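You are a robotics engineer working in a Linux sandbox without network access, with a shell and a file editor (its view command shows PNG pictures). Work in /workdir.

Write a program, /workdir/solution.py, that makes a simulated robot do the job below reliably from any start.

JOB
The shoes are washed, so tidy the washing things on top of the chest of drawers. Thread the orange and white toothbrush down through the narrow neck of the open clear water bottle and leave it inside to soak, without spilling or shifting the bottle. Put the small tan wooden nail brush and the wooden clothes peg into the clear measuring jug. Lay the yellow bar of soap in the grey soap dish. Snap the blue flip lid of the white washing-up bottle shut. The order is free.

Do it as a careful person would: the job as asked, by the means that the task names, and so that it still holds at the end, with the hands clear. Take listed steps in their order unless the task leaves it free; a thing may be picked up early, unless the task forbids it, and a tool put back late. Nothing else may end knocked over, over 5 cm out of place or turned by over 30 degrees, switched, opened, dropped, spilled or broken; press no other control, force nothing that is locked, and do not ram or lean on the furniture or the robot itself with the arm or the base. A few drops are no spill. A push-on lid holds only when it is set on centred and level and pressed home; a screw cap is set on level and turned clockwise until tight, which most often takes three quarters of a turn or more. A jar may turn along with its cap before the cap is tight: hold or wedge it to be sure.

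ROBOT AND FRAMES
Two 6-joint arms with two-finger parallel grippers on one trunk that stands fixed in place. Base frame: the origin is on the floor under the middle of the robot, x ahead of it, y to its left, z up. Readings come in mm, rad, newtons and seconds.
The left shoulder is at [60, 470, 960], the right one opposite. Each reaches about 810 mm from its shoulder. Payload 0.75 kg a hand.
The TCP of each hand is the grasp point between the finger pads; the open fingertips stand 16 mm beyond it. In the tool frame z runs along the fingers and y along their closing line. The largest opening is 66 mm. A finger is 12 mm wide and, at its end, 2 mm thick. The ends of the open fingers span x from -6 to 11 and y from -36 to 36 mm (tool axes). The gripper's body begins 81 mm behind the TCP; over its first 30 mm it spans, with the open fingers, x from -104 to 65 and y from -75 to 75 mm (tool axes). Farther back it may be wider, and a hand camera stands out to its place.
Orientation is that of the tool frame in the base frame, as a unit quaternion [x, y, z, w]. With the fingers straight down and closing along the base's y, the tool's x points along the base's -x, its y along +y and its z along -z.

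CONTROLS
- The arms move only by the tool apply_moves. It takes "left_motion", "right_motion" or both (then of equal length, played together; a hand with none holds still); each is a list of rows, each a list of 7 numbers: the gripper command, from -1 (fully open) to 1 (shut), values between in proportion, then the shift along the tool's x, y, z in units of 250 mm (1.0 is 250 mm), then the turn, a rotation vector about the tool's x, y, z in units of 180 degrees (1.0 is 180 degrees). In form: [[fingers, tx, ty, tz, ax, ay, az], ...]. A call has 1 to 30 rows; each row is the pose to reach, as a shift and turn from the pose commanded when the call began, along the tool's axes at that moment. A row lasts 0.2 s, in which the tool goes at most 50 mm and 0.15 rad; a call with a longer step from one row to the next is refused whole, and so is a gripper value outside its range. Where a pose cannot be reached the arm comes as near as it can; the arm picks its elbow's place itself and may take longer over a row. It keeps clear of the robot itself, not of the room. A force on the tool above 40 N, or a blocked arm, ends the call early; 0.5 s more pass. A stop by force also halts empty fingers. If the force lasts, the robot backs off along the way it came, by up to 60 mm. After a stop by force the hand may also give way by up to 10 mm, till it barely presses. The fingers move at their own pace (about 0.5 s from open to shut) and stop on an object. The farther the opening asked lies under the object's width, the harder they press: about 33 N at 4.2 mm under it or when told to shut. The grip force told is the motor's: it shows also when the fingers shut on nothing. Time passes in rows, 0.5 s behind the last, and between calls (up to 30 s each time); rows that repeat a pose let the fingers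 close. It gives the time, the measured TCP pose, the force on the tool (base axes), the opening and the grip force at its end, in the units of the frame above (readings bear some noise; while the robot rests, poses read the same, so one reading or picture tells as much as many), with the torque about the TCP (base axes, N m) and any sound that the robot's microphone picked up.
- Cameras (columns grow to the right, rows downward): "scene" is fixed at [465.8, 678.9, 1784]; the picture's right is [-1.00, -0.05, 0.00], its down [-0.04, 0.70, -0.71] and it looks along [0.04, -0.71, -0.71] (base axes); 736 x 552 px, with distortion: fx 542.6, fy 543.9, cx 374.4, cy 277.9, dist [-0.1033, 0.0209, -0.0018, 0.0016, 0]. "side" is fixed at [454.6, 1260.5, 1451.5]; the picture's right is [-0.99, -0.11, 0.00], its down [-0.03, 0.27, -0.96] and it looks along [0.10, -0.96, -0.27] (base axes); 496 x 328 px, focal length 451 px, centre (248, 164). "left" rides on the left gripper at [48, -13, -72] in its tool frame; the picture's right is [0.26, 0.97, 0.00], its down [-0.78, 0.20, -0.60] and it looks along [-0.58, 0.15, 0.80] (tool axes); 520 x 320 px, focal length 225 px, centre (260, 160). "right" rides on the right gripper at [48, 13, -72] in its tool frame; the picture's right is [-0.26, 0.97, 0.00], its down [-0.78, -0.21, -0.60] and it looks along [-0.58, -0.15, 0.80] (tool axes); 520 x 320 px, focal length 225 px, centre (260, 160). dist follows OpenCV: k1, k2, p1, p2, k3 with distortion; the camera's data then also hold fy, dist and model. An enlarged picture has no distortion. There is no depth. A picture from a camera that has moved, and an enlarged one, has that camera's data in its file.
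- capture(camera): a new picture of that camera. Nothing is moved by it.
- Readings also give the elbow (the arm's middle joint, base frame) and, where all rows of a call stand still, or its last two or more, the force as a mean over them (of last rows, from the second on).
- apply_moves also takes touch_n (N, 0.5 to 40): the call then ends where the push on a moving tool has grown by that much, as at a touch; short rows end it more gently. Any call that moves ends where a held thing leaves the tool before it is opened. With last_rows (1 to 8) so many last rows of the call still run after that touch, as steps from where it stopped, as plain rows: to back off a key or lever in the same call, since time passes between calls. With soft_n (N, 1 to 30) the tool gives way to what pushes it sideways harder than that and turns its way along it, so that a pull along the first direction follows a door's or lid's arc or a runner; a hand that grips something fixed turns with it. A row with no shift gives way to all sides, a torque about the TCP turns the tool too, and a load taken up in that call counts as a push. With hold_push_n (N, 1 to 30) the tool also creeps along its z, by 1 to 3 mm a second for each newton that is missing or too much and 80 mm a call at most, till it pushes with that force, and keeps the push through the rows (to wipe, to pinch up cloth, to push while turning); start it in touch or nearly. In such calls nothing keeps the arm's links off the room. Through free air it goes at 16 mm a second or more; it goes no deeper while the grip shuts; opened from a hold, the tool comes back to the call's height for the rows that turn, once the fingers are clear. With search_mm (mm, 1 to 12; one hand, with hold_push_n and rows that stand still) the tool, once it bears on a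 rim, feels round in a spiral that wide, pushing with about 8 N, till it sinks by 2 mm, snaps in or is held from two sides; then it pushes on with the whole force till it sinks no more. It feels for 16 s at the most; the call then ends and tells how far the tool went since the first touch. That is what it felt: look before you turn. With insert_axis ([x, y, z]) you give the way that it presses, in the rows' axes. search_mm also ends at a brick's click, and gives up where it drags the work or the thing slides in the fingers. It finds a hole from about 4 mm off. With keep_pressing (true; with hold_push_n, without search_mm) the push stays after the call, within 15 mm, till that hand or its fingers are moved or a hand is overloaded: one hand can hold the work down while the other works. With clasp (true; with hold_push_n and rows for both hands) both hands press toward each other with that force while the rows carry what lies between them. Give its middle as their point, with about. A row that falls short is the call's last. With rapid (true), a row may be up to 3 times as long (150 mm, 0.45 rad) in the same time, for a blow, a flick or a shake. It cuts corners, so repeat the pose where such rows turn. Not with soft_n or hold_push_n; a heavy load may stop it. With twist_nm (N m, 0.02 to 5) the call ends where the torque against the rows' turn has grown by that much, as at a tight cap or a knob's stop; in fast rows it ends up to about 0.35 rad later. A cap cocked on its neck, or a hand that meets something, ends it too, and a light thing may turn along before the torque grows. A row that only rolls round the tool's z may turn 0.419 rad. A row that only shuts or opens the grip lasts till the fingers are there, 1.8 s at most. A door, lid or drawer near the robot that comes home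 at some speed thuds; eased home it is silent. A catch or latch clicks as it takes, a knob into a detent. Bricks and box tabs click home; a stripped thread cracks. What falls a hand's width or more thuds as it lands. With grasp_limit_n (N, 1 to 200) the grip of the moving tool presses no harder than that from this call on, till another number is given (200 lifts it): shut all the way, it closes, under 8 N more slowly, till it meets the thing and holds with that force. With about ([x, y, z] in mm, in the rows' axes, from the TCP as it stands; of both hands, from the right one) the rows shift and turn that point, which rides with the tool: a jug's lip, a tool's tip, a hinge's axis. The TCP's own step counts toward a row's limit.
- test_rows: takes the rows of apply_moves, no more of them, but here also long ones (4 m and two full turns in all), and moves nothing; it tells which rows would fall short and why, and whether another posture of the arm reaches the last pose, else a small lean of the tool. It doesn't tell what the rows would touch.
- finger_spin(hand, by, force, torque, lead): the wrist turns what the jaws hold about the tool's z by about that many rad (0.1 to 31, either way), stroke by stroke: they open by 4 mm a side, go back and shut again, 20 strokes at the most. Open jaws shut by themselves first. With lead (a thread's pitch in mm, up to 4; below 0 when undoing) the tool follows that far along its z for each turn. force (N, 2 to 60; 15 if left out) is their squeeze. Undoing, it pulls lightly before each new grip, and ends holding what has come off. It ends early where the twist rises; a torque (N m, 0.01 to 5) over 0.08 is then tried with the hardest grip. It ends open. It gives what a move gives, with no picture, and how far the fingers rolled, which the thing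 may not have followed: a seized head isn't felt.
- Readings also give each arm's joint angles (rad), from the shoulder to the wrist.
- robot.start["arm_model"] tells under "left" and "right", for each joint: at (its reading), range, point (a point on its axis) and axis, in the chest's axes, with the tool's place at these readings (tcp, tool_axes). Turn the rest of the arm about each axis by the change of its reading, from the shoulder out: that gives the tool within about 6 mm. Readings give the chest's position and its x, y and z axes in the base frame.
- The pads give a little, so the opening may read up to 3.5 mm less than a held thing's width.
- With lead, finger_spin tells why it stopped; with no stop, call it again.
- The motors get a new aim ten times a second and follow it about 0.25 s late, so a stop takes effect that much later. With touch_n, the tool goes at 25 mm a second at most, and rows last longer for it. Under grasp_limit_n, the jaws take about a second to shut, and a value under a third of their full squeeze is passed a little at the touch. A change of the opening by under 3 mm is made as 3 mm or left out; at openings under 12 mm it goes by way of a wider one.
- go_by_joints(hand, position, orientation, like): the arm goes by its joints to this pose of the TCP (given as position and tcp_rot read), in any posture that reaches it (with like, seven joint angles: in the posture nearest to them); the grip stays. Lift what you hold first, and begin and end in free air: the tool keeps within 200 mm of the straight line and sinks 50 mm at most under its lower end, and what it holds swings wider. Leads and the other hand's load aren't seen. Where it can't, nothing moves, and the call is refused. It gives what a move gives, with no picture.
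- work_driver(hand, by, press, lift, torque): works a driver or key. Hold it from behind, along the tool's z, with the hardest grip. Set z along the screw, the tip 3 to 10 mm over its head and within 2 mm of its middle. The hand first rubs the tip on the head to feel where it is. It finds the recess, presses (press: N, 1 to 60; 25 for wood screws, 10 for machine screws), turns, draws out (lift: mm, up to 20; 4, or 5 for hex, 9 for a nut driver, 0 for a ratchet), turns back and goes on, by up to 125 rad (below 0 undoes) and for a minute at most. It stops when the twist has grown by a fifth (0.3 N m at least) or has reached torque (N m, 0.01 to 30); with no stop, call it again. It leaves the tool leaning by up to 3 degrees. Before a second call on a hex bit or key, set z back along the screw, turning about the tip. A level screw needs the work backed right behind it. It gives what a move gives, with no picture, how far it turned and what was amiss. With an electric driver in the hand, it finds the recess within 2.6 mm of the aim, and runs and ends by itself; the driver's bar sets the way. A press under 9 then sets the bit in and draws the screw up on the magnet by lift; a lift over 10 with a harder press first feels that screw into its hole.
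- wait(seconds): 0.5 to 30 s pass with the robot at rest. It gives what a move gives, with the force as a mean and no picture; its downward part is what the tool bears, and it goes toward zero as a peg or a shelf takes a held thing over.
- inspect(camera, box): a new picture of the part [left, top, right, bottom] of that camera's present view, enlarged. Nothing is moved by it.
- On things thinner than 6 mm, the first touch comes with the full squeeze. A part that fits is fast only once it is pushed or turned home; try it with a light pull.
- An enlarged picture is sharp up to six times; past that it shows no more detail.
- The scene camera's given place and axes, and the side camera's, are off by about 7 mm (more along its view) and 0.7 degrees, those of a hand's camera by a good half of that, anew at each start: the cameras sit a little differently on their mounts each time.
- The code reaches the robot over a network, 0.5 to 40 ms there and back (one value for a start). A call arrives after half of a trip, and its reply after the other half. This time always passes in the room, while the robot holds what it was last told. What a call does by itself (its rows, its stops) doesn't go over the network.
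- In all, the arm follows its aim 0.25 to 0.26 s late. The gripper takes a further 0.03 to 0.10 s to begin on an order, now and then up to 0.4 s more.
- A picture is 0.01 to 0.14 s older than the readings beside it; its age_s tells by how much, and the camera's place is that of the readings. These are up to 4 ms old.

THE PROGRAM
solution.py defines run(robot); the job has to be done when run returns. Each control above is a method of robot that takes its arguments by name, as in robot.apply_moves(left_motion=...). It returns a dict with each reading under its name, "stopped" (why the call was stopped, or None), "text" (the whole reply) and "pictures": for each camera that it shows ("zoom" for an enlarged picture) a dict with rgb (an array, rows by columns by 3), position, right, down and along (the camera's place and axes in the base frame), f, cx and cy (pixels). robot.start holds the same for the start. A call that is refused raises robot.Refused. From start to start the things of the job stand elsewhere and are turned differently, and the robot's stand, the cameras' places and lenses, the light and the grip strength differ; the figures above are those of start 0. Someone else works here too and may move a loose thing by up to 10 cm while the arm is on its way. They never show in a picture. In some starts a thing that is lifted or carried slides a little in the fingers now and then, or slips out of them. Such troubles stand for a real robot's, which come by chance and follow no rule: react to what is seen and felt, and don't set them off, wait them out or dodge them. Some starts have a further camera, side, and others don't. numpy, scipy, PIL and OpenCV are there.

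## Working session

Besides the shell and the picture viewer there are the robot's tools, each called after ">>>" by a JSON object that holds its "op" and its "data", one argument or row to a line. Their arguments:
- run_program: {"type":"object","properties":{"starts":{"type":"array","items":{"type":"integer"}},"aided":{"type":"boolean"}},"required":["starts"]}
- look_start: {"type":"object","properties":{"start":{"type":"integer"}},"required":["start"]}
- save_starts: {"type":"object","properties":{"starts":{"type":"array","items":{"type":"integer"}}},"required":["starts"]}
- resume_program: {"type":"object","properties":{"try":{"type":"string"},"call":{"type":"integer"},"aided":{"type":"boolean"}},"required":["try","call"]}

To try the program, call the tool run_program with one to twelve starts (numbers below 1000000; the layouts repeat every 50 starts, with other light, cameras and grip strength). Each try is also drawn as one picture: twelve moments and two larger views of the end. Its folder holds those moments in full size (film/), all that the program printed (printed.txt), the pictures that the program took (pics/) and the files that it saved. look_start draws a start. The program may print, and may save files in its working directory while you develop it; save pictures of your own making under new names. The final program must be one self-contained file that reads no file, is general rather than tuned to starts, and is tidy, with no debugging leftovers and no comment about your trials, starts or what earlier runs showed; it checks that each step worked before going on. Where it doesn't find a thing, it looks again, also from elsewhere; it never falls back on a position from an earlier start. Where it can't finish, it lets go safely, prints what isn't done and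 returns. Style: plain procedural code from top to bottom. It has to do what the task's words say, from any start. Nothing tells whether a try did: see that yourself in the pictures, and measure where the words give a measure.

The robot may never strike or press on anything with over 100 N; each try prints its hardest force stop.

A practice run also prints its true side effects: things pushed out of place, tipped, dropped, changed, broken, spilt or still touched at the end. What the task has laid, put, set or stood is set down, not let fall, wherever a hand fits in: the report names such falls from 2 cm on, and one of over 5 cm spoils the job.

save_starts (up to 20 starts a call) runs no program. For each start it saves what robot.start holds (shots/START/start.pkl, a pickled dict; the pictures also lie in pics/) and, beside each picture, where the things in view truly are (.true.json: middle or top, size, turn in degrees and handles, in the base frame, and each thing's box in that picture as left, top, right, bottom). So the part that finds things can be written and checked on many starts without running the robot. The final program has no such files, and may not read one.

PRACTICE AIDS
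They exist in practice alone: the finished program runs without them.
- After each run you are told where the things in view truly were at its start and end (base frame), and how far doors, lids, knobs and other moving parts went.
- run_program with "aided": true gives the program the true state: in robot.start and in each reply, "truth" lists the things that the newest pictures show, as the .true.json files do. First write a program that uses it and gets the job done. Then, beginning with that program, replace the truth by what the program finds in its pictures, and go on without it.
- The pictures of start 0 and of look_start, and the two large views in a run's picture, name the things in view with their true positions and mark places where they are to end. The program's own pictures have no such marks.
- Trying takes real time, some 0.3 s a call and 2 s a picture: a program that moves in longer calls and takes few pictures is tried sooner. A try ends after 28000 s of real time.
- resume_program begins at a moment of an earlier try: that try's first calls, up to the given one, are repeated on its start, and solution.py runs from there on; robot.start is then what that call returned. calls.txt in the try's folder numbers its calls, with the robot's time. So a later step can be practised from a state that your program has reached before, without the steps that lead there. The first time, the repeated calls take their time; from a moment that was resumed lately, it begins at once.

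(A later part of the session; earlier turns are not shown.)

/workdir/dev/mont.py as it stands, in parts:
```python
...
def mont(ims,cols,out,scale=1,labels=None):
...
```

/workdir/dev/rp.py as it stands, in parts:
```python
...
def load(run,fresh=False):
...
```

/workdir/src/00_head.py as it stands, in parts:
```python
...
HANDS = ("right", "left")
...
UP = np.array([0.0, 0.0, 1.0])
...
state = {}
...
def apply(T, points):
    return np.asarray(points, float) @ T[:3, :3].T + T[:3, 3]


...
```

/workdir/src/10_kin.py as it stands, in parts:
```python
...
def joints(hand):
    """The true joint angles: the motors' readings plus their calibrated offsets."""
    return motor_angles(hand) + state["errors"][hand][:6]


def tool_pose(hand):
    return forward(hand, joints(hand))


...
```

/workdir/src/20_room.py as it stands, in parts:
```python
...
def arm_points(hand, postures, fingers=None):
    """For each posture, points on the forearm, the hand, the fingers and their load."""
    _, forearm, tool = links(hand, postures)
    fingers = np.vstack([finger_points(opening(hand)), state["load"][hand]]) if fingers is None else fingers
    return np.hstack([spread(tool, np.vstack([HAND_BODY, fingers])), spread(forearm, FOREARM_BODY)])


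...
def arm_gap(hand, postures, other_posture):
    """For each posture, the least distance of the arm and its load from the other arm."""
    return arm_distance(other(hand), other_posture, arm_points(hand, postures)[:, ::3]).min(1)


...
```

>>> {"op": "run_program", "data": {
  "starts": [0,21,15,137,40,44,50,33,26,147,5,8],
  "aided": true
}}

```text
start 0: the program ran to its end; ended at 530 s after 325 calls; force stops 0; side effects: none; picture: runs/014_start0/film.png
truly, at the start (base frame, mm): toothbrush middle [610.0, 69.0, 868.0], turned 180.0 degrees; water bottle middle [573.0, -35.0, 966.0], turned -170.0 degrees; clothes peg middle [531.0, 127.0, 865.0], turned -125.0 degrees; measuring jug middle [686.0, 234.0, 932.0], turned -29.0 degrees; nail brush middle [463.0, -23.0, 877.0], turned 36.0 degrees; washing up bottle flip lid middle [650.0, -250.0, 1074.0], turned to 150.0 degrees (shut 0.0, open 150.0); bar of soap middle [420.0, -153.0, 875.0], turned 3.0 degrees; soap dish middle [569.0, -287.0, 872.0], turned -25.0 degrees
truly, at the end (base frame, mm): toothbrush middle [568.0, -38.0, 959.0], turned -148.0 degrees; water bottle middle [573.0, -35.0, 966.0], turned -170.0 degrees; clothes peg middle [677.0, 265.0, 869.0], turned -7.0 degrees; measuring jug middle [686.0, 234.0, 932.0], turned -29.0 degrees; nail brush middle [675.0, 239.0, 893.0], turned 61.0 degrees; washing up bottle flip lid middle [690.0, -250.0, 1070.0], turned to -0.0 degrees (shut 0.0, open 150.0); bar of soap middle [571.0, -288.0, 884.0], turned -24.0 degrees; soap dish middle [569.0, -287.0, 872.0], turned -25.0 degrees
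truly, parts that move: washing up bottle flip lid turns from 0 (shut) to 150 (open) degrees: 150 at the start, -0 to 150 on the way, -0 at the end; light switch rocker turns from -7 (shut) to 7 (open) degrees: 7 at the start, 7 to 7 on the way, 7 at the end; top chest drawer slides from 0 (shut) to 313 (open) mm: 0 at the start, 0 to 0 on the way, 0 at the end; second chest drawer slides from 0 (shut) to 313 (open) mm: 0 at the start, 0 to 0 on the way, 0 at the end
All done.
 real 1307s cpu 117s

start 21: the program ran to its end; ended at 715 s after 449 calls; force stops 0; side effects: none; picture: runs/014_start21/film.png
truly, at the start (base frame, mm): toothbrush middle [515.0, 26.0, 868.0], turned 95.0 degrees; water bottle middle [603.0, -66.0, 966.0], turned -27.0 degrees; clothes peg middle [501.0, 261.0, 865.0], turned 7.0 degrees; measuring jug middle [710.0, 210.0, 932.0], turned 127.0 degrees; nail brush middle [450.0, 45.0, 877.0], turned 108.0 degrees; washing up bottle flip lid middle [650.0, -250.0, 1074.0], turned to 150.0 degrees (shut 0.0, open 150.0); bar of soap middle [418.0, -264.0, 875.0], turned -13.0 degrees; soap dish middle [549.0, -207.0, 872.0], turned 64.0 degrees
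truly, at the end (base frame, mm): toothbrush middle [606.0, -66.0, 958.0], turned 85.0 degrees; water bottle middle [603.0, -66.0, 966.0], turned -27.0 degrees; clothes peg middle [693.0, 217.0, 899.0], turned -40.0 degrees; measuring jug middle [710.0, 210.0, 932.0], turned 127.0 degrees; nail brush middle [737.0, 181.0, 909.0], turned -35.0 degrees; washing up bottle flip lid middle [690.0, -250.0, 1070.0], turned to -0.0 degrees (shut 0.0, open 150.0); bar of soap middle [548.0, -206.0, 884.0], turned -116.0 degrees; soap dish middle [549.0, -207.0, 872.0], turned 64.0 degrees
truly, parts that move: washing up bottle flip lid turns from 0 (shut) to 150 (open) degrees: 150 at the start, -0 to 150 on the way, -0 at the end; light switch rocker turns from -7 (shut) to 7 (open) degrees: 7 at the start, 7 to 7 on the way, 7 at the end; top chest drawer slides from 0 (shut) to 313 (open) mm: 0 at the start, 0 to 0 on the way, 0 at the end; second chest drawer slides from 0 (shut) to 313 (open) mm: 0 at the start, 0 to 0 on the way, 0 at the end
All done.
 real 1609s cpu 118s

start 15: the program ran to its end; ended at 439 s after 264 calls; force stops 0; side effects: none; picture: runs/014_start15/film.png
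truly, at the start (base frame, mm): toothbrush middle [386.0, 213.0, 868.0], turned 12.0 degrees; water bottle middle [579.0, -73.0, 966.0], turned 114.0 degrees; clothes peg middle [397.0, 326.0, 865.0], turned 139.0 degrees; measuring jug middle [688.0, 206.0, 932.0], turned 88.0 degrees; nail brush middle [378.0, 78.0, 877.0], turned 108.0 degrees; washing up bottle flip lid middle [600.0, -200.0, 1074.0], turned to 150.0 degrees (shut 0.0, open 150.0); bar of soap middle [447.0, -51.0, 875.0], turned -56.0 degrees; soap dish middle [507.0, -212.0, 872.0], turned 124.0 degrees
truly, at the end (base frame, mm): toothbrush middle [572.0, -75.0, 959.0], turned -166.0 degrees; water bottle middle [579.0, -73.0, 966.0], turned 114.0 degrees; clothes peg middle [695.0, 202.0, 869.0], turned 145.0 degrees; measuring jug middle [690.0, 204.0, 932.0], turned 89.0 degrees; nail brush middle [691.0, 185.0, 889.0], turned 9.0 degrees; washing up bottle flip lid middle [640.0, -200.0, 1070.0], turned to -0.0 degrees (shut 0.0, open 150.0); bar of soap middle [508.0, -214.0, 884.0], turned -56.0 degrees; soap dish middle [506.0, -212.0, 872.0], turned 125.0 degrees
truly, parts that move: washing up bottle flip lid turns from 0 (shut) to 150 (open) degrees: 150 at the start, -0 to 150 on the way, -0 at the end; light switch rocker turns from -7 (shut) to 7 (open) degrees: 7 at the start, 7 to 7 on the way, 7 at the end; top chest drawer slides from 0 (shut) to 313 (open) mm: 0 at the start, 0 to 0 on the way, 0 at the end; second chest drawer slides from 0 (shut) to 313 (open) mm: 0 at the start, 0 to 0 on the way, 0 at the end
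All done.
 real 1140s cpu 90s

start 137: the program ran to its end; ended at 457 s after 281 calls; force stops 0; side effects: none; picture: runs/014_start137/film.png
truly, at the start (base frame, mm): toothbrush middle [559.0, 4.0, 868.0], turned -176.0 degrees; water bottle middle [561.0, -154.0, 966.0], turned 100.0 degrees; clothes peg middle [504.0, 240.0, 865.0], turned -135.0 degrees; measuring jug middle [652.0, 195.0, 932.0], turned 161.0 degrees; nail brush middle [388.0, 124.0, 877.0], turned -103.0 degrees; washing up bottle flip lid middle [600.0, -300.0, 1074.0], turned to 150.0 degrees (shut 0.0, open 150.0); bar of soap middle [358.0, -92.0, 875.0], turned 81.0 degrees; soap dish middle [535.0, -332.0, 872.0], turned -2.0 degrees; washing up bottle middle [640.0, -300.0, 963.0], turned 90.0 degrees; light switch rocker middle [736.0, -480.0, 1243.0], turned to 7.0 degrees (shut -7.0, open 7.0)
truly, at the end (base frame, mm): toothbrush middle [557.0, -153.0, 959.0], turned 172.0 degrees; water bottle middle [561.0, -154.0, 966.0], turned 100.0 degrees; clothes peg middle [663.0, 210.0, 869.0], turned 17.0 degrees; measuring jug middle [656.0, 191.0, 932.0], turned 161.0 degrees; nail brush middle [669.0, 171.0, 909.0], turned -25.0 degrees; washing up bottle flip lid middle [640.0, -300.0, 1070.0], turned to -0.0 degrees (shut 0.0, open 150.0); bar of soap middle [535.0, -330.0, 884.0], turned 178.0 degrees; soap dish middle [535.0, -332.0, 872.0], turned -2.0 degrees; washing up bottle middle [640.0, -300.0, 963.0], turned 90.0 degrees
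truly, parts that move: washing up bottle flip lid turns from 0 (shut) to 150 (open) degrees: 150 at the start, -0 to 150 on the way, -0 at the end; light switch rocker turns from -7 (shut) to 7 (open) degrees: 7 at the start, 7 to 7 on the way, 7 at the end; top chest drawer slides from 0 (shut) to 313 (open) mm: 0 at the start, 0 to 0 on the way, 0 at the end; second chest drawer slides from 0 (shut) to 313 (open) mm: 0 at the start, 0 to 0 on the way, 0 at the end
All done.
 real 1160s cpu 91s

start 40: the program ran to its end; ended at 455 s after 275 calls; force stops 0; side effects: none; picture: runs/014_start40/film.png
truly, at the start (base frame, mm): toothbrush middle [480.0, 73.0, 868.0], turned -90.0 degrees; water bottle middle [686.0, -139.0, 966.0], turned 106.0 degrees; clothes peg middle [508.0, 286.0, 865.0], turned 180.0 degrees; measuring jug middle [607.0, 69.0, 932.0], turned 91.0 degrees; nail brush middle [406.0, 23.0, 877.0], turned 82.0 degrees; washing up bottle flip lid middle [600.0, -300.0, 1074.0], turned to 150.0 degrees (shut 0.0, open 150.0); bar of soap middle [430.0, -168.0, 875.0], turned -86.0 degrees; soap dish middle [393.0, -339.0, 872.0], turned 43.0 degrees; washing up bottle middle [640.0, -300.0, 963.0], turned 90.0 degrees; light switch rocker middle [736.0, -480.0, 1243.0], turned to 7.0 degrees (shut -7.0, open 7.0)
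truly, at the end (base frame, mm): toothbrush middle [682.0, -140.0, 959.0], turned -165.0 degrees; water bottle middle [686.0, -139.0, 966.0], turned 106.0 degrees; clothes peg middle [627.0, 45.0, 869.0], turned -114.0 degrees; measuring jug middle [605.0, 69.0, 932.0], turned 90.0 degrees; nail brush middle [616.0, 55.0, 909.0], turned -24.0 degrees; washing up bottle flip lid middle [640.0, -300.0, 1070.0], turned to -0.0 degrees (shut 0.0, open 150.0); bar of soap middle [392.0, -341.0, 884.0], turned -138.0 degrees; soap dish middle [393.0, -339.0, 872.0], turned 43.0 degrees
truly, parts that move: washing up bottle flip lid turns from 0 (shut) to 150 (open) degrees: 150 at the start, -0 to 150 on the way, -0 at the end; light switch rocker turns from -7 (shut) to 7 (open) degrees: 7 at the start, 7 to 7 on the way, 7 at the end; top chest drawer slides from 0 (shut) to 313 (open) mm: 0 at the start, 0 to 0 on the way, 0 at the end; second chest drawer slides from 0 (shut) to 313 (open) mm: 0 at the start, 0 to 0 on the way, 0 at the end
All done.
 real 1082s cpu 95s

start 44: the program ran to its end; ended at 448 s after 271 calls; force stops 0; side effects: none; picture: runs/014_start44/film.png
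truly, at the start (base frame, mm): toothbrush middle [508.0, 161.0, 868.0], turned 103.0 degrees; water bottle middle [618.0, -45.0, 966.0], turned 93.0 degrees; clothes peg middle [390.0, 379.0, 865.0], turned -151.0 degrees; measuring jug middle [681.0, 196.0, 932.0], turned -95.0 degrees; nail brush middle [358.0, 143.0, 877.0], turned 3.0 degrees; washing up bottle flip lid middle [600.0, -200.0, 1074.0], turned to 150.0 degrees (shut 0.0, open 150.0); bar of soap middle [349.0, -23.0, 875.0], turned 74.0 degrees; soap dish middle [444.0, -242.0, 872.0], turned 114.0 degrees
truly, at the end (base frame, mm): toothbrush middle [614.0, -47.0, 959.0], turned -141.0 degrees; water bottle middle [618.0, -45.0, 966.0], turned 93.0 degrees; clothes peg middle [690.0, 212.0, 869.0], turned 172.0 degrees; measuring jug middle [681.0, 197.0, 932.0], turned -95.0 degrees; nail brush middle [685.0, 210.0, 919.0], turned -23.0 degrees; washing up bottle flip lid middle [640.0, -200.0, 1070.0], turned to -0.0 degrees (shut 0.0, open 150.0); bar of soap middle [442.0, -244.0, 884.0], turned 114.0 degrees; soap dish middle [444.0, -242.0, 872.0], turned 114.0 degrees
truly, parts that move: washing up bottle flip lid turns from 0 (shut) to 150 (open) degrees: 150 at the start, -0 to 150 on the way, -0 at the end; light switch rocker turns from -7 (shut) to 7 (open) degrees: 7 at the start, 7 to 7 on the way, 7 at the end; top chest drawer slides from 0 (shut) to 313 (open) mm: 0 at the start, 0 to 0 on the way, 0 at the end; second chest drawer slides from 0 (shut) to 313 (open) mm: 0 at the start, 0 to 0 on the way, 0 at the end
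All done.
 real 1074s cpu 86s

start 50: the program ran to its end; ended at 1416 s after 910 calls; force stops 0; side effects: none; picture: runs/014_start50/film.png
truly, at the start (base frame, mm): toothbrush middle [610.0, 69.0, 868.0], turned 180.0 degrees; water bottle middle [573.0, -35.0, 966.0], turned -170.0 degrees; clothes peg middle [531.0, 127.0, 865.0], turned -125.0 degrees; measuring jug middle [686.0, 234.0, 932.0], turned -29.0 degrees; nail brush middle [463.0, -23.0, 877.0], turned 36.0 degrees; washing up bottle flip lid middle [650.0, -250.0, 1074.0], turned to 150.0 degrees (shut 0.0, open 150.0); bar of soap middle [420.0, -153.0, 875.0], turned 3.0 degrees; soap dish middle [569.0, -287.0, 872.0], turned -25.0 degrees
truly, at the end (base frame, mm): toothbrush middle [568.0, -37.0, 959.0], turned -153.0 degrees; water bottle middle [573.0, -35.0, 966.0], turned -170.0 degrees; clothes peg middle [705.0, 226.0, 900.0], turned 161.0 degrees; measuring jug middle [686.0, 234.0, 932.0], turned -30.0 degrees; nail brush middle [683.0, 259.0, 910.0], turned -126.0 degrees; washing up bottle flip lid middle [690.0, -250.0, 1070.0], turned to -0.0 degrees (shut 0.0, open 150.0); bar of soap middle [568.0, -285.0, 884.0], turned -24.0 degrees; soap dish middle [569.0, -287.0, 872.0], turned -25.0 degrees
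truly, parts that move: washing up bottle flip lid turns from 0 (shut) to 150 (open) degrees: 150 at the start, -0 to 150 on the way, -0 at the end; light switch rocker turns from -7 (shut) to 7 (open) degrees: 7 at the start, 7 to 7 on the way, 7 at the end; top chest drawer slides from 0 (shut) to 313 (open) mm: 0 at the start, 0 to 0 on the way, 0 at the end; second chest drawer slides from 0 (shut) to 313 (open) mm: 0 at the start, 0 to 0 on the way, 0 at the end
All done.
 real 3402s cpu 268s

start 33: the program ran to its end; ended at 403 s after 253 calls; force stops 0; side effects: none; picture: runs/014_start33/film.png
truly, at the start (base frame, mm): toothbrush middle [376.0, 167.0, 868.0], turned 144.0 degrees; water bottle middle [575.0, 6.0, 966.0], turned -135.0 degrees; clothes peg middle [399.0, 322.0, 865.0], turned -129.0 degrees; measuring jug middle [643.0, 239.0, 932.0], turned -172.0 degrees; nail brush middle [393.0, 56.0, 877.0], turned -2.0 degrees; washing up bottle flip lid middle [600.0, -200.0, 1074.0], turned to 150.0 degrees (shut 0.0, open 150.0); bar of soap middle [421.0, -58.0, 875.0], turned 147.0 degrees; soap dish middle [476.0, -226.0, 872.0], turned 61.0 degrees
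truly, at the end (base frame, mm): toothbrush middle [571.0, 7.0, 959.0], turned -145.0 degrees; water bottle middle [575.0, 6.0, 966.0], turned -135.0 degrees; clothes peg middle [666.0, 239.0, 869.0], turned 155.0 degrees; measuring jug middle [643.0, 239.0, 932.0], turned -172.0 degrees; nail brush middle [670.0, 239.0, 919.0], turned 162.0 degrees; washing up bottle flip lid middle [640.0, -200.0, 1070.0], turned to -0.0 degrees (shut 0.0, open 150.0); bar of soap middle [473.0, -226.0, 884.0], turned 61.0 degrees; soap dish middle [476.0, -226.0, 872.0], turned 61.0 degrees
truly, parts that move: washing up bottle flip lid turns from 0 (shut) to 150 (open) degrees: 150 at the start, -0 to 150 on the way, -0 at the end; light switch rocker turns from -7 (shut) to 7 (open) degrees: 7 at the start, 7 to 7 on the way, 7 at the end; top chest drawer slides from 0 (shut) to 313 (open) mm: 0 at the start, 0 to 0 on the way, 0 at the end; second chest drawer slides from 0 (shut) to 313 (open) mm: 0 at the start, 0 to 0 on the way, 0 at the end
All done.
 real 994s cpu 77s

start 26: the program ran to its end; ended at 1843 s after 989 calls; force stops 27, the hardest at 40 N; side effects: none; picture: runs/014_start26/film.png
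truly, at the start (base frame, mm): toothbrush middle [522.0, 39.0, 868.0], turned 80.0 degrees; water bottle middle [582.0, -129.0, 966.0], turned 79.0 degrees; clothes peg middle [565.0, 175.0, 865.0], turned -166.0 degrees; measuring jug middle [660.0, 64.0, 932.0], turned -9.0 degrees; nail brush middle [441.0, -3.0, 877.0], turned 53.0 degrees; washing up bottle flip lid middle [650.0, -300.0, 1074.0], turned to 150.0 degrees (shut 0.0, open 150.0); bar of soap middle [410.0, -154.0, 875.0], turned -120.0 degrees; soap dish middle [523.0, -321.0, 872.0], turned -39.0 degrees
truly, at the end (base frame, mm): toothbrush middle [517.0, 38.0, 868.0], turned 85.0 degrees; water bottle middle [582.0, -129.0, 966.0], turned 79.0 degrees; clothes peg middle [644.0, 76.0, 869.0], turned -26.0 degrees; measuring jug middle [660.0, 62.0, 932.0], turned -9.0 degrees; nail brush middle [642.0, 50.0, 917.0], turned 114.0 degrees; washing up bottle flip lid middle [690.0, -300.0, 1070.0], turned to -0.0 degrees (shut 0.0, open 150.0); bar of soap middle [522.0, -322.0, 884.0], turned 142.0 degrees; soap dish middle [523.0, -321.0, 872.0], turned -39.0 degrees
truly, parts that move: washing up bottle flip lid turns from 0 (shut) to 150 (open) degrees: 150 at the start, -0 to 150 on the way, -0 at the end; light switch rocker turns from -7 (shut) to 7 (open) degrees: 7 at the start, 7 to 7 on the way, 7 at the end; top chest drawer slides from 0 (shut) to 313 (open) mm: 0 at the start, 0 to 0 on the way, 0 at the end; second chest drawer slides from 0 (shut) to 313 (open) mm: 0 at the start, 0 to 0 on the way, 0 at the end
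Not done: toothbrush
 real 3626s cpu 280s

start 147: the program ran to its end; ended at 375 s after 245 calls; force stops 0; side effects: none; picture: runs/014_start147/film.png
truly, at the start (base frame, mm): toothbrush middle [385.0, -96.0, 868.0], turned -7.0 degrees; water bottle middle [631.0, -195.0, 966.0], turned -1.0 degrees; clothes peg middle [462.0, 209.0, 865.0], turned -119.0 degrees; measuring jug middle [587.0, 188.0, 932.0], turned 72.0 degrees; nail brush middle [345.0, 147.0, 877.0], turned 78.0 degrees; washing up bottle flip lid middle [600.0, -300.0, 1074.0], turned to 150.0 degrees (shut 0.0, open 150.0); bar of soap middle [489.0, -171.0, 875.0], turned -22.0 degrees; soap dish middle [467.0, -312.0, 872.0], turned -177.0 degrees; washing up bottle middle [640.0, -300.0, 963.0], turned 90.0 degrees; light switch rocker middle [736.0, -480.0, 1243.0], turned to 7.0 degrees (shut -7.0, open 7.0)
truly, at the end (base frame, mm): toothbrush middle [626.0, -195.0, 959.0], turned -179.0 degrees; water bottle middle [631.0, -195.0, 966.0], turned -1.0 degrees; clothes peg middle [567.0, 158.0, 869.0], turned 129.0 degrees; measuring jug middle [589.0, 187.0, 932.0], turned 73.0 degrees; nail brush middle [582.0, 172.0, 881.0], turned 129.0 degrees; washing up bottle flip lid middle [640.0, -300.0, 1070.0], turned to -0.0 degrees (shut 0.0, open 150.0); bar of soap middle [467.0, -311.0, 884.0], turned 4.0 degrees; soap dish middle [467.0, -312.0, 872.0], turned -177.0 degrees; washing up bottle middle [640.0, -300.0, 963.0], turned 90.0 degrees
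truly, parts that move: washing up bottle flip lid turns from 0 (shut) to 150 (open) degrees: 150 at the start, -0 to 150 on the way, -0 at the end; light switch rocker turns from -7 (shut) to 7 (open) degrees: 7 at the start, 7 to 7 on the way, 7 at the end; top chest drawer slides from 0 (shut) to 313 (open) mm: 0 at the start, 0 to 0 on the way, 0 at the end; second chest drawer slides from 0 (shut) to 313 (open) mm: 0 at the start, 0 to 0 on the way, 0 at the end
All done.
 real 943s cpu 79s

start 5: the program ran to its end; ended at 451 s after 290 calls; force stops 0; side effects: none; picture: runs/014_start5/film.png
truly, at the start (base frame, mm): toothbrush middle [482.0, -83.0, 868.0], turned 111.0 degrees; water bottle middle [572.0, 1.0, 966.0], turned 6.0 degrees; clothes peg middle [518.0, 202.0, 865.0], turned 93.0 degrees; measuring jug middle [655.0, 166.0, 932.0], turned -13.0 degrees; nail brush middle [426.0, 116.0, 877.0], turned 166.0 degrees; washing up bottle flip lid middle [600.0, -250.0, 1074.0], turned to 150.0 degrees (shut 0.0, open 150.0); bar of soap middle [358.0, -33.0, 875.0], turned -50.0 degrees; soap dish middle [518.0, -249.0, 872.0], turned 171.0 degrees; light switch rocker middle [736.0, -430.0, 1243.0], turned to 7.0 degrees (shut -7.0, open 7.0)
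truly, at the end (base frame, mm): toothbrush middle [567.0, 0.0, 959.0], turned -162.0 degrees; water bottle middle [572.0, 1.0, 966.0], turned 6.0 degrees; clothes peg middle [667.0, 154.0, 898.0], turned -26.0 degrees; measuring jug middle [655.0, 166.0, 932.0], turned -13.0 degrees; nail brush middle [638.0, 169.0, 909.0], turned -26.0 degrees; washing up bottle flip lid middle [640.0, -250.0, 1070.0], turned to -0.0 degrees (shut 0.0, open 150.0); bar of soap middle [518.0, -249.0, 884.0], turned -10.0 degrees; soap dish middle [518.0, -249.0, 872.0], turned 171.0 degrees
truly, parts that move: washing up bottle flip lid turns from 0 (shut) to 150 (open) degrees: 150 at the start, -0 to 150 on the way, -0 at the end; light switch rocker turns from -7 (shut) to 7 (open) degrees: 7 at the start, 7 to 7 on the way, 7 at the end; top chest drawer slides from 0 (shut) to 313 (open) mm: 0 at the start, 0 to 0 on the way, 0 at the end; second chest drawer slides from 0 (shut) to 313 (open) mm: 0 at the start, 0 to 0 on the way, 0 at the end
All done.
 real 1121s cpu 87s

start 8: the program ran to its end; ended at 403 s after 259 calls; force stops 0; side effects: none; picture: runs/014_start8/film.png
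truly, at the start (base frame, mm): toothbrush middle [446.0, -95.0, 868.0], turned -159.0 degrees; water bottle middle [644.0, -143.0, 966.0], turned 24.0 degrees; clothes peg middle [392.0, 281.0, 865.0], turned -151.0 degrees; measuring jug middle [586.0, 181.0, 932.0], turned -105.0 degrees; nail brush middle [354.0, 4.0, 877.0], turned -159.0 degrees; washing up bottle flip lid middle [600.0, -300.0, 1074.0], turned to 150.0 degrees (shut 0.0, open 150.0); bar of soap middle [350.0, -267.0, 875.0], turned 116.0 degrees; soap dish middle [542.0, -312.0, 872.0], turned 109.0 degrees; washing up bottle middle [640.0, -300.0, 963.0], turned 90.0 degrees; light switch rocker middle [736.0, -480.0, 1243.0], turned to 7.0 degrees (shut -7.0, open 7.0)
truly, at the end (base frame, mm): toothbrush middle [640.0, -142.0, 959.0], turned 171.0 degrees; water bottle middle [644.0, -143.0, 966.0], turned 24.0 degrees; clothes peg middle [587.0, 185.0, 869.0], turned 23.0 degrees; measuring jug middle [586.0, 181.0, 932.0], turned -105.0 degrees; nail brush middle [590.0, 220.0, 910.0], turned 27.0 degrees; washing up bottle flip lid middle [640.0, -300.0, 1070.0], turned to -0.0 degrees (shut 0.0, open 150.0); bar of soap middle [538.0, -314.0, 884.0], turned 111.0 degrees; soap dish middle [538.0, -313.0, 872.0], turned 110.0 degrees
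truly, parts that move: washing up bottle flip lid turns from 0 (shut) to 150 (open) degrees: 150 at the start, -0 to 150 on the way, -0 at the end; light switch rocker turns from -7 (shut) to 7 (open) degrees: 7 at the start, 7 to 7 on the way, 7 at the end; top chest drawer slides from 0 (shut) to 313 (open) mm: 0 at the start, 0 to 0 on the way, 0 at the end; second chest drawer slides from 0 (shut) to 313 (open) mm: 0 at the start, 0 to 0 on the way, 0 at the end
All done.
 real 1040s cpu 82s
```

```bash
cd /workdir; cat > dev/lg.sh <<'E'
#!/bin/bash
# lg.sh run from to : log without routine lines
grep -v '  neck \| lid \|pressed\|soap home\|sweep 0\|jug miss' runs/$1/log.txt | cut -c1-${4:-170} | sed -n "${2:-10},${3:-80}p"
E
chmod +x dev/lg.sh; dev/lg.sh 014_start26 10 95
```

```text
[54 111s] sight washing-up bottle [ 694.1 -299.5] 0 support 1.57 3
   # 66 apply_moves {'heard': 'click'}
[79 141s] --- soap direct 3 right
[85 153s] sight soap [ 415.3 -153.4] 60 support 2.38 3
[87 158s] grasp miss [-0.5 -0.7 -0.1]
[89 161s] bring soap cost 2 [ 530.1 -321.9  889.3]
   # 90 apply_moves {'heard': 'thud'}
The right arm stopped early: stopped in row 9 (right hand): the held thing left the tool; the commanded pose is now the measured one
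The soap slipped out of the fingers.
[102 182s] sight dish [ 528.1 -320. ] 141 support 2.58 3
[133 236s] sight soap [ 508.3 -142.9] 58 support 3.67 10
[133 236s] --- soap direct 13 right
[140 249s] sight soap [ 508.3 -143. ] 57 support 2.10 3
[142 254s] grasp miss [0.7 0.7 0.1]
[144 257s] bring soap cost 4 [ 526.7 -317.6  894.2]
[149 266s] sight dish [ 528.5 -320.3] 141 support 1.12 3
[152 266s] hold soap [ 0.1 -0.3 -0.9] [ 5.7  0.4 -0.1] support 1.83 3 w 54.0
[167 282s] --- peg direct 84 left
[167 282s] peg regrasp 85 5 left
[175 305s] sight peg [570.  175.7] 14 support 2.21 3
[183 315s] grasp miss [-0.5 -0.3  0.4]
[185 317s] bring peg cost 70 [ 637.2   84.3 1012.8]
[189 326s] sight jug [650.8  66.5] 0 support 0.92 2
[192 326s] hold peg [0.8 0.5 0.7] [-0.4  0.4  0.3] support 1.88 3 w 10.9
[200 335s] filling jug 12.5 2.0
[209 347s] --- nail brush direct 52 left
[209 347s] nail brush regrasp 64 2 right
[215 365s] sight nail brush [445.8  -2.4] 53 support 2.48 3
The left arm stopped early: stopped in row 4 (left hand): the force on the tool passed its limit at 40 N (the readings are from after the stop); the commanded pose is now
[223 376s] grasp miss [-0.4 -1.6  3.1]
[225 379s] bring nail brush cost 45 [ 637.5   75.5 1012.8]
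[229 388s] sight jug [650.3  66.7] 0 support 0.61 2
[232 388s] hold nail brush [-0.7 -0.6 -0.3] [-2.3  0.4  0.3] support 1.71 3 w 35.3
The left arm stopped early: stopped in row 4 (left hand): the force on the tool passed its limit at 40 N (the readings are from after the stop); the commanded pose is now
[234 391s] strayed 0.75 [ 1.   0.1 26.7]
[235 393s] bring nail brush cost 43 [ 637.1   75.8 1012.8]
The left arm stopped early: stopped in row 4 (left hand): the force on the tool passed its limit at 40 N (the readings are from after the stop); the commanded pose is now
[241 404s] sight jug [650.5  67.1] -75 support 0.60 2
[244 404s] hold nail brush [-0.1 -0.3 -0.2] [-1.8  0.1  0.1] support 1.73 3 w 35.1
The left arm stopped early: stopped in row 4 (left hand): the force on the tool passed its limit at 40 N (the readings are from after the stop); the commanded pose is now
[246 406s] strayed 0.75 [ 0.8 -0.7 25.5]
[247 407s] bring nail brush cost 43 [ 637.2   76.1 1012.8]
[251 411s] sight jug [650.4  66.8] -75 support 0.61 2
[254 411s] hold nail brush [ 0.2 -0.1  0.2] [-0.3  0.9 -0.2] support 1.79 3 w 35.1
The left arm stopped early: stopped in row 3 (left hand): the force on the tool passed its limit at 40 N (the readings are from after the stop); the commanded pose is now
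[256 413s] strayed 0.75 [-0.3  0.3 23. ]
[257 415s] lay down nail brush [561.7 207.1 891.1] 0.0
[272 442s] --- nail brush direct 50 left
[272 442s] nail brush regrasp 65 0 left
[279 462s] sight nail brush [599.  210.3] 0 support 2.02 3
[284 469s] grasp miss [ 0.3 -0.3  0.6]
[286 472s] bring nail brush cost 48 [ 637.2   75.9 1012.8]
[290 480s] sight jug [650.8  66.9] 0 support 0.84 2
[293 480s] hold nail brush [-0.2 -0.1 -0.6] [-0.4 -3.2  0.1] support 1.58 3 w 34.9
The left arm stopped early: stopped in row 3 (left hand): the force on the tool passed its limit at 40 N (the readings are from after the stop); the commanded pose is now
[295 482s] strayed 0.75 [ 1.8 -4.3 25.9]
[296 484s] bring nail brush cost 44 [ 637.6   75.9 1012.8]
The left arm stopped early: stopped in row 3 (left hand): the force on the tool passed its limit at 40 N (the readings are from after the stop); the commanded pose is now
[302 494s] sight jug [650.4  66.3] 0 support 0.92 2
[305 494s] hold nail brush [-2.6  0.2  0.6] [ 0.6 -1.2 -0.3] support 1.50 3 w 34.9
The left arm stopped early: stopped in row 3 (left hand): the force on the tool passed its limit at 40 N (the readings are from after the stop); the commanded pose is now
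[307 496s] strayed 0.75 [-0.2 -2.2 22.2]
[308 497s] bring nail brush cost 41 [ 637.2   75.3 1012.8]
The left arm stopped early: stopped in row 1 (left hand): the force on the tool passed its limit at 40 N (the readings are from after the stop); the commanded pose is now
[315 507s] sight jug [651.   66.9] 0 support 0.88 2
[318 507s] hold nail brush [ 0.3 -0.  -1.2] [-0.4 -0.4  0.1] support 1.44 3 w 34.9
The left arm stopped early: stopped in row 4 (left hand): the force on the tool passed its limit at 40 N (the readings are from after the stop); the commanded pose is now
[320 510s] strayed 0.75 [-0.4 -1.5 28.1]
[321 511s] lay down nail brush [562.6 208.  888.9] 0.0
[336 539s] --- nail brush direct 50 left
[336 539s] nail brush regrasp 65 0 left
[343 562s] sight nail brush [602.6 207.7] -0 support 2.00 3
[347 568s] grasp miss [ 0.3  0.2 -0.5]
[349 571s] bring nail brush cost 49 [ 637.8   75.9 1012.8]
[353 580s] sight jug [650.5  67. ] 0 support 0.93 2
[356 580s] hold nail brush [-1.1  0.   0.8] [-0.5 -1.8  0. ] support 1.48 3 w 34.9
The left arm stopped early: stopped in row 3 (left hand): the force on the tool passed its limit at 40 N (the readings are from after the stop); the commanded pose is now
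[358 582s] strayed 0.75 [ 1.6 -2.7 22.1]
[359 584s] bring nail brush cost 44 [ 637.3   76.1 1012.8]
The left arm stopped early: stopped in row 2 (left hand): the force on the tool passed its limit at 40 N (the readings are from after the stop); the commanded pose is now
The left arm stopped early: stopped in row 1 (left hand): the force on the tool passed its limit at 40 N (the readings are from after the stop); the commanded pose is now
[364 591s] bring nail brush cost 44 [ 637.3   76.1 1012.8]
[368 596s] sight jug [651.   66.9] 0 support 0.94 2
[371 596s] hold nail brush [ 0.5 -0.  -0.5] [-0.5 -0.1  0.1] support 1.65 3 w 34.9
The left arm stopped early: stopped in row 3 (left hand): the force on the tool passed its limit at 40 N (the readings are from after the stop); the commanded pose is now
[373 598s] strayed 0.75 [ 0.4 -0.3 26.3]
```

```bash
cd /workdir; cat > /tmp/a.py <<'E'
import sys;sys.path.insert(0,'/workdir/dev')
from see import *
V=load('014_start26');L=state['log']
np.set_printoptions(precision=2)
for n,k,r in L:
    if 213<=n<=247 and k in('apply_moves','go_by_joints') or r['stopped'] and n>400:
        q=np.array(r['left_joint angles'])[[0,1,3,4,5,6]]
        print(n,k[:2],np.int32(r['left_position']),np.int32(r['left_wrist_force']),np.round(r['left_torque'],1),q,(r['stopped'] or '')[:28])
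print([r['stopped'] for n,k,r in L if n==233][0])
E
python3 /tmp/a.py; dev/lg.sh 014_start26 96 400 130 | grep -v 'stopped early' | awk '/--- toothbrush/{f=1} f' | head -24
```

```text
216 ap [464  31 936] [ 2 -2  1] [ 0.1  0.2 -0.1] [0.7  0.87 0.65 0.37 1.49 1.6 ] stopped in row 4 (left hand)
217 go [464  31 934] [ 18 -16   4] [ 0.1  0.3 -0.1] [0.7  0.87 0.66 0.37 1.49 1.6 ] 
218 ap [464  30 929] [-26  23  -6] [-0.3 -0.2  0.1] [0.7  0.89 0.64 0.37 1.5  1.6 ] 
219 ap [464  31 890] [ 3 -2  5] [ 0.3  0.2 -0.1] [0.71 0.9  0.76 0.37 1.39 1.56] 
220 ap [463  31 890] [ 8 -5 -3] [ 0.2  0.1 -0.1] [0.71 0.9  0.76 0.37 1.39 1.55] 
221 ap [464  30 897] [ 19 -17  -1] [ 0.2  0.1 -0.1] [0.71 0.89 0.75 0.37 1.39 1.55] 
222 ap [462  29 890] [-11   8   0] [ 0.   0.1 -0.1] [0.71 0.9  0.75 0.37 1.39 1.56] 
223 ap [463  28 896] [ 28 -24   0] [ 0.3  0.2 -0.1] [0.71 0.89 0.76 0.37 1.38 1.56] 
224 ap [462  28 897] [ 13 -13   0] [ 0.4  0.1 -0.1] [0.71 0.89 0.76 0.37 1.38 1.56] 
225 ap [462  29 944] [-26  22  -7] [-0.3 -0.2  0.1] [0.71 0.89 0.59 0.37 1.54 1.61] 
226 ap [ 636   79 1111] [ 4 -4  7] [0.2 0.1 0. ] [ 0.59  0.76  0.51  0.03  0.94 -0.01] 
227 ap [ 637   79 1108] [-3  2  2] [0.2 0.1 0. ] [ 0.59  0.76  0.51  0.03  0.94 -0.01] 
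233 ap [ 636   79 1107] [-27  17 -13] [-0.1 -0.3  0. ] [ 0.59  0.74  0.56  0.03  0.9  -0.01] stopped in row 4 (left hand)
234 go [ 636   79 1110] [ 9 -6  5] [ 0.1  0.4 -0. ] [ 0.59  0.74  0.55  0.03  0.91 -0.01] 
235 ap [ 641   76 1116] [ 9 -6  1] [0.2 0.2 0. ] [ 0.59  0.87  0.28  0.02  1.05 -0.01] 
236 ap [ 636   78 1112] [-16  10 -10] [-0.1 -0.3  0.1] [ 0.59  0.76  0.49  0.03  0.95 -0.01] stopped in row 4 (left hand)
237 go [ 637   78 1112] [-22  15 -12] [-0.2 -0.2  0. ] [ 0.59  0.76  0.49  0.03  0.95 -0.01] 
238 ap [ 637   78 1113] [-15  10  -9] [-0.2 -0.2 -0. ] [ 0.59  0.76  0.48  0.03  0.95 -0.01] 
239 ap [ 637   78 1114] [-10   6  -5] [-0.2 -0.1  0. ] [ 0.59  0.77  0.48  0.03  0.95 -0.01] 
245 ap [ 635   78 1113] [-27  18 -13] [-0.  -0.3  0. ] [ 0.59  0.74  0.54  0.03  0.91 -0.01] stopped in row 4 (left hand)
246 go [ 636   79 1113] [-24  15 -13] [-0.2 -0.1 -0.1] [ 0.59  0.74  0.54  0.03  0.91 -0.01] 
247 ap [ 637   77 1127] [-23  16 -11] [-0.2 -0.3 -0. ] [ 0.59  0.79  0.39  0.03  0.99 -0.01] 
407 ap [ 637   76 1109] [-25  16 -13] [-0.1 -0.3  0. ] [ 0.59  0.75  0.53  0.03  0.91 -0.01] stopped in row 4 (left hand)
410 ap [ 634   78 1111] [-16  10 -10] [-0.1 -0.3  0. ] [ 0.59  0.76  0.5   0.03  0.95 -0.01] stopped in row 2 (left hand)
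419 ap [ 635   77 1103] [-24  15 -12] [-0.1 -0.4  0. ] [ 0.59  0.73  0.57  0.03  0.89 -0.01] stopped in row 5 (left hand)
422 ap [ 636   78 1112] [-13   7  -8] [-0.1 -0.3  0. ] [ 0.59  0.76  0.49  0.02  0.94 -0.  ] stopped in row 3 (left hand)
431 ap [ 636   78 1106] [-19  13 -10] [-0.1 -0.4  0.1] [ 0.59  0.73  0.58  0.02  0.88 -0.  ] stopped in row 3 (left hand)
582 ap [ 567  203 1137] [ 0  0 -1] [ 0.  -0.1  0.1] [ 0.54  0.33  1.03 -0.18  1.1  -2.55] stopped in row 6 (left hand)
669 ap [ 635   77 1108] [-23  16 -13] [-0.1 -0.3  0. ] [0.59 0.74 0.54 0.02 0.92 0.  ] stopped in row 4 (left hand)
679 ap [ 636   78 1109] [-22  15 -13] [-0.1 -0.3  0. ] [ 0.59  0.74  0.54  0.03  0.91 -0.01] stopped in row 3 (left hand)
682 ap [ 636   77 1113] [-17  11 -10] [-0.1 -0.3  0. ] [ 0.59  0.76  0.49  0.03  0.94 -0.01] stopped in row 3 (left hand)
693 ap [ 637   77 1109] [-24  16 -13] [-0.1 -0.3  0. ] [ 0.59  0.75  0.52  0.03  0.92 -0.01] stopped in row 4 (left hand)
729 ap [ 632   77 1134] [-16  11  -7] [-0.2 -0.2 -0. ] [ 0.59  0.73  0.49  0.06  0.93 -0.06] stopped in row 3 (left hand)
732 ap [ 635   76 1125] [10 -5  6] [ 0.1  0.2 -0.1] [ 0.57  0.73  0.53  0.12  0.89 -0.12] stopped in row 3 (left hand)
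734 ap [ 638   75 1110] [-21  13 -12] [-0.2 -0.2  0.1] [ 0.54  0.72  0.6   0.27  0.84 -0.29] stopped in row 4 (left hand)
737 ap [ 638   78 1108] [-23  13 -11] [-0.2 -0.2  0. ] [ 0.52  0.72  0.63  0.35  0.83 -0.38] stopped in row 4 (left hand)
stopped in row 4 (left hand): the force on the tool passed its limit at 40 N (the readings are from after the stop); the commanded pose is now the measured one
[448 724s] --- toothbrush direct 16 right
[455 742s] sight toothbrush [526.6  40.4] 81 support 1.69 3
[465 774s] grasp miss [-11.1 -27.5  18.5]
[465 774s] bad width 32.1
[476 790s] --- toothbrush direct 15 right
[483 808s] sight toothbrush [526.8  41.2] 81 support 1.82 3
[493 839s] grasp miss [-11.1 -27.2  17.6]
[493 839s] bad width 32.1
[504 855s] --- toothbrush direct 15 right
[511 872s] sight toothbrush [526.8  40.6] 81 support 1.71 3
[521 904s] grasp miss [-10.3 -27.2  17.3]
[521 904s] bad width 32.1
[532 919s] --- toothbrush direct 15 right
[539 936s] sight toothbrush [526.6  40.4] 81 support 1.79 3
[549 969s] grasp miss [-10.8 -26.2  15.7]
[549 969s] bad width 32.1
[563 984s] filling jug 66.2 1.0
[570 988s] --- nail brush direct 50 left
[570 988s] nail brush regrasp 65 0 left
[577 1009s] sight nail brush [600.6 207.4] 179 support 1.98 3
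[579 1014s] grasp miss [ 0.2 -0.8  0.5]
[581 1016s] bring nail brush cost 50 [ 640.    78.9 1015.2]
The nail brush slipped out of the fingers.
[611 1084s] sight nail brush [559.3 123.8] 115 support 1.56 10
```

```bash
cd /workdir; cat > /tmp/a.py <<'E'
import sys;sys.path.insert(0,'/workdir/dev')
from see import *
np.set_printoptions(precision=2)
for run in sorted(glob.glob('runs/01[34]*')):
    L=pickle.load(open(run+'/dev.pkl','rb'))['log'];s=run[-9:]
    for h in HANDS:
        F=np.array([np.linalg.norm(r[h+'_wrist_force']) for n,k,r in L if k=='apply_moves']);q=np.array([r[h+'_joint angles'][3] for n,k,r in L if k=='apply_moves'])
        s+=' | '+' '.join('%2.0f'%F[(q>a)&(q<=b)].max(initial=0) for a,b in((0,.5),(.5,.65),(.65,.8),(.8,1),(1,1.3),(1.3,3)))
    print(s)
V=load('014_start26');L=state['log']
for n,k,r in L:
    if 449<=n<=467 and k in('apply_moves','go_by_joints'):
        q=np.array(r['right_joint angles'])[[0,1,3,4,5,6]]
        print(n,r['time_s'],np.int32(r['right_position']),np.int32(r['right_wrist_force']),q,np.int32(r['left_position']),r.get('taken'))
W=[v for v in V if 450<v['n']<=455];mont([bgr(v) for v in W],2,'v/a.png',.8)
E
python3 /tmp/a.py; sed -n '456,458p' runs/014_start26/calls.txt | cut -c1-400
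```

```text
13_start0 |  0 36 32 31 26 23 |  0 34 27 29 23 19
13_start1 | 29  0 17 30 26 21 |  0 33 34 33 29 17
3_start11 | 17 37 35 29 28 20 |  0 15 35 33 22 19
3_start19 |  0  0 34 31 27 23 | 21 34 36 36 30 26
13_start4 |  0 30 29 31 26 23 |  0 33 36 35 30 19
13_start6 |  0 13 34 31 27 20 | 33 32 38 34 27 17
14_start0 |  0 36 25 35 28 22 |  0 10 29 34 30 20
_start137 |  0  9 19 32 27 21 |  0 28 36 33 24 18
_start147 |  0  0 29 27 23 20 |  0 30  0 32 24 19
4_start15 |  0 34 31 30 25 21 |  0 31 38 35 24 19
4_start21 | 32 36 36 32 29 20 |  0 32 37 35 28 19
4_start26 |  0  0 34 29 29 23 | 36 37 39 34 30 21
4_start33 |  0  0 35 29 27 23 | 39 32 38 34 30 20
4_start40 |  0  5 32 30 29 20 |  0 32 36 35 21 18
4_start44 |  0 32 31 30 28 21 | 31 29 34 30 27 18
14_start5 |  0 31 35 34 25 23 | 23 34 38 33 23 19
4_start50 |  0 38 33 33 28 22 | 33 38 37 34 27 20
14_start8 |  0 32 31 35 26 21 |  0 18 14 32 28 18
449 733.4 [492 -60 919] [4 4 5] [ 0.73  0.69  1.03  0.09  1.11 -0.75] [ 276  527 1020] None
450 739.1 [492 -61 916] [0 0 3] [ 0.73  0.69  1.03  0.09  1.11 -0.75] [465 324 993] None
451 742.2 [492 -62 915] [0 0 2] [ 0.73  0.69  1.03  0.09  1.11 -0.75] [394  59 961] None
456 747.0 [500 -54 911] [-18 -17  -1] [ 0.73  0.7   1.04  0.09  1.03 -0.75] [395  57 962] None
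457 750.1 [500 -53 912] [-12 -12  -1] [ 0.73  0.7   1.05  0.09  1.02 -0.75] [394  57 962] None
458 753.2 [500 -52 912] [-20 -18  -3] [ 0.73  0.7   1.05  0.1   1.02 -0.75] [394  56 962] None
459 756.3 [499 -52 912] [-20 -18  -2] [ 0.73  0.7   1.05  0.1   1.02 -0.75] [394  56 962] None
460 759.5 [499 -51 912] [-19 -18  -4] [ 0.73  0.7   1.05  0.1   1.02 -0.76] [394  56 962] None
461 762.2 [499 -52 896] [-20 -17  -2] [ 0.73  0.71  1.09  0.1   0.97 -0.76] [394  56 962] None
462 765.3 [499 -52 895] [-19 -17  -2] [ 0.73  0.71  1.08  0.1   0.98 -0.76] [394  55 962] None
463 768.5 [501 -51 895] [-19 -17  -2] [ 0.73  0.72  1.07  0.1   0.98 -0.76] [394  55 962] None
464 771.4 [499 -52 896] [-18 -18  -2] [ 0.73  0.71  1.09  0.1   0.97 -0.76] [394  55 961] None
465 774.5 [500 -52 896] [-19 -17  -2] [ 0.73  0.71  1.08  0.1   0.97 -0.76] [394  55 961] None
466 775.5 [500 -52 896] [-19 -17  -3] [ 0.73  0.71  1.08  0.1   0.97 -0.76] [394  55 961] None
467 777.2 [483 -71 976] [-2 -3 -9] [ 0.74  0.52  1.16  0.06  1.04 -0.76] [394  55 961] None
456 747.0 s apply_moves
457 750.1 s apply_moves
458 753.2 s apply_moves
```

```bash
cd /workdir; grep -l "pickle\|_pk" dev/t*.py; cat > /tmp/a.py <<'E'
import sys;sys.path.insert(0,'/workdir/dev')
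from see import *
from scipy.spatial.distance import cdist
def gaps(r):
    state['reading']=r;state['load']=dict.fromkeys(HANDS,np.zeros((0,3)))
    P=[arm_points(h,joints(h)[None])[0] for h in HANDS];d=cdist(*P)
    A=[apply(tool_pose(h),np.outer(np.arange(-200,1,10),UP)) for h in HANDS];a=cdist(*A)
    return d.min(),arm_gap('left',joints('left')[None],joints('right'))[0],arm_gap('right',joints('right')[None],joints('left'))[0],a.min(),*(np.array(np.unravel_index(a.argmin(),a.shape))*10-200),*[x for h,p,i in zip(HANDS,P,np.unravel_index(d.argmin(),d.shape)) for x in apply(np.linalg.inv(tool_pose(h)),p[i])]
for run in sorted(glob.glob('runs/014*')):
    d=pickle.load(open(run+'/dev.pkl','rb'));state.update(d['state']);L=[x for x in d['log'] if x[1]=='apply_moves']
    G=np.array([gaps(r) for n,k,r in L]);i=G[:,0].argmin();print(run[-3:],L[i][0],np.int32(G[i]),'min axis',int(G[:,3].min()))
    if run.endswith('26'):
        for (n,k,r),g in zip(L,G):
            if n in(451,456,459,461,465): print('   ',n,np.int32(g))
E
python3 /tmp/a.py;  dev/lg.sh 014_start50 10 62 150
```

```text
dev/t2.py
dev/t3.py
dev/t7.py
dev/tex.py
rt0 270 [ 34  35  42 130 -60   0  64 -27 -91  -9 -42   0] min axis 121
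137 232 [  32   43   42  140 -200  -40   11  -23 -252 -118   25  -93] min axis 136
147 194 [ 43  44  59 147 -70   0 -24  75 -73   9  38   7] min axis 145
t15 99 [  48   54   63  149 -160    0 -118   25 -130    7  -34   15] min axis 139
t21 122 [  49   61   51  139    0 -160    7  -34   16 -118   25 -129] min axis 139
t26 969 [  56   66   73  152  -50    0 -118   24  -93    7  -34   16] min axis 143
    451 [  73   82   86  157  -30    0 -117   24  -93    9  -38    8]
    456 [  71   79   80  155  -40    0 -117   25  -92    9  -38    7]
    459 [  71   78   78  153  -40    0 -118   25  -92    9  -38    7]
    461 [  60   69   75  154  -50    0 -118   25  -93    7  -34   15]
    465 [  61   69   74  154  -50    0 -118   25  -93    7  -34   16]
t33 142 [  63   80   60  171    0 -100    7   34   15   17   75  -97] min axis 135
t40 215 [  24   18   46   97 -190    0   36    6 -203   -2   34   15] min axis 97
t44 93 [ 54  51  56 144 -90   0 -24  75 -98   7 -32  16] min axis 141
rt5 243 [  36   43   50  194 -200 -130   35   10 -235 -118  -25 -130] min axis 151
t50 480 [ 35  36  43 130 -70   0  64 -27 -90  -9 -42   0] min axis 127
rt8 211 [  58   52   50  141 -100    0   17   75  -73   -2   32   16] min axis 141
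[54 111s] sight washing-up bottle [ 687.5 -248.4] 0 support 1.49 3
   # 63 apply_moves {'heard': 'click'}
[76 139s] --- soap direct 1 right
[83 154s] sight soap [ 460.7 -223.3] -3 support 1.46 3
The soap has been moved.
[92 167s] --- soap direct 1 right
[99 182s] sight soap [ 460.7 -222.5] 179 support 2.23 3
[101 188s] grasp miss [-0.8  0.4 -0.6]
[103 190s] bring soap cost 1 [ 562.7 -283.4  888.3]
The right arm stopped early: stopped in row 1 (right hand): the held thing left the tool; the commanded pose is now the measured one
The soap slipped out of the fingers.
[116 207s] sight dish [ 567.7 -286.2] 156 support 2.62 3
[145 250s] sight soap [ 460.1 -214.5] 4 support 1.79 10
[145 250s] --- soap direct 1 right
[152 262s] sight soap [ 459.8 -214.7] 3 support 2.21 3
[154 267s] grasp miss [ 0.4  0.4 -0. ]
[156 270s] bring soap cost 1 [ 564.1 -284.2  888.4]
[161 275s] sight dish [ 568.  -285.6] 154 support 0.83 3
[164 275s] hold soap [ 1.3 -0.3 -2.4] [ 4.2 -4.4  0.3] support 1.17 3 w 53.3
[180 291s] --- peg direct 73 left
[180 291s] peg regrasp 63 4 left
[186 310s] sight peg [530.1 128. ] 55 support 2.31 3
[188 315s] grasp miss [-0.7  0.9  0.8]
[190 317s] lay down peg [487.6 282.5 876.7] 0.0
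[203 337s] --- peg direct 48 left
[203 337s] peg regrasp 63 0 left
[209 357s] sight peg [490.6 259.3] 90 support 1.98 3
[211 362s] grasp miss [-1.3 -0.4 -0.4]
[213 365s] bring peg cost 46 [676.7 240.3 999.1]
[217 373s] sight jug [671.8 241.5] -30 support 1.07 2
[220 373s] hold peg [1.3 0.1 0. ] [ 2.  -4.4 -0.1] support 2.04 3 w 11.0
[228 382s] filling jug 8.9 2.0
[236 390s] --- nail brush direct inf None
[236 390s] nail brush regrasp 48 1 right
[242 407s] sight nail brush [461.4 -22.8] 36 support 2.58 3
[245 413s] grasp miss [0.8 0.9 0.4]
[247 416s] lay down nail brush [422.3 -21.  890.6] 1.8000000000000007
[259 433s] --- nail brush direct 34 left
[259 433s] nail brush regrasp 47 0 right
[267 458s] sight nail brush [454.  -20.9] 179 support 2.77 3
[274 467s] grasp miss [0.8 0.9 1.4]
[276 470s] bring nail brush cost 32 [ 676.5  239.8 1001.4]
[280 479s] sight jug [671.8 241.8] -30 support 1.15 2
[283 479s] hold nail brush [ 0.2  0.1 -0.5] [-2.8  3.1  0.1] support 1.58 3 w 34.8
[287 486s] strayed 0 [ 4.3 -2.9 14.1]
[288 488s] bring nail brush cost 29 [ 676.5  240.  1001.4]
[292 492s] sight jug [671.7 241.6] 0 support 0.85 2
[295 492s] hold nail brush [-0.2  0.3  0.5] [2.5 1.9 0.2] support 1.75 3 w 34.8
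[299 498s] strayed 0 [ 5.7 -0.3 19.6]
[300 501s] bring nail brush cost 29 [ 676.4  239.8 1001.4]
[303 503s] sight jug [671.7 241.8] 0 support 0.82 2
[306 503s] hold nail brush [0.  0.2 0.4] [0.4 0.  0.1] support 1.96 3 w 34.8
[310 509s] strayed 0 [ 4.4 -0.3 19.1]
```

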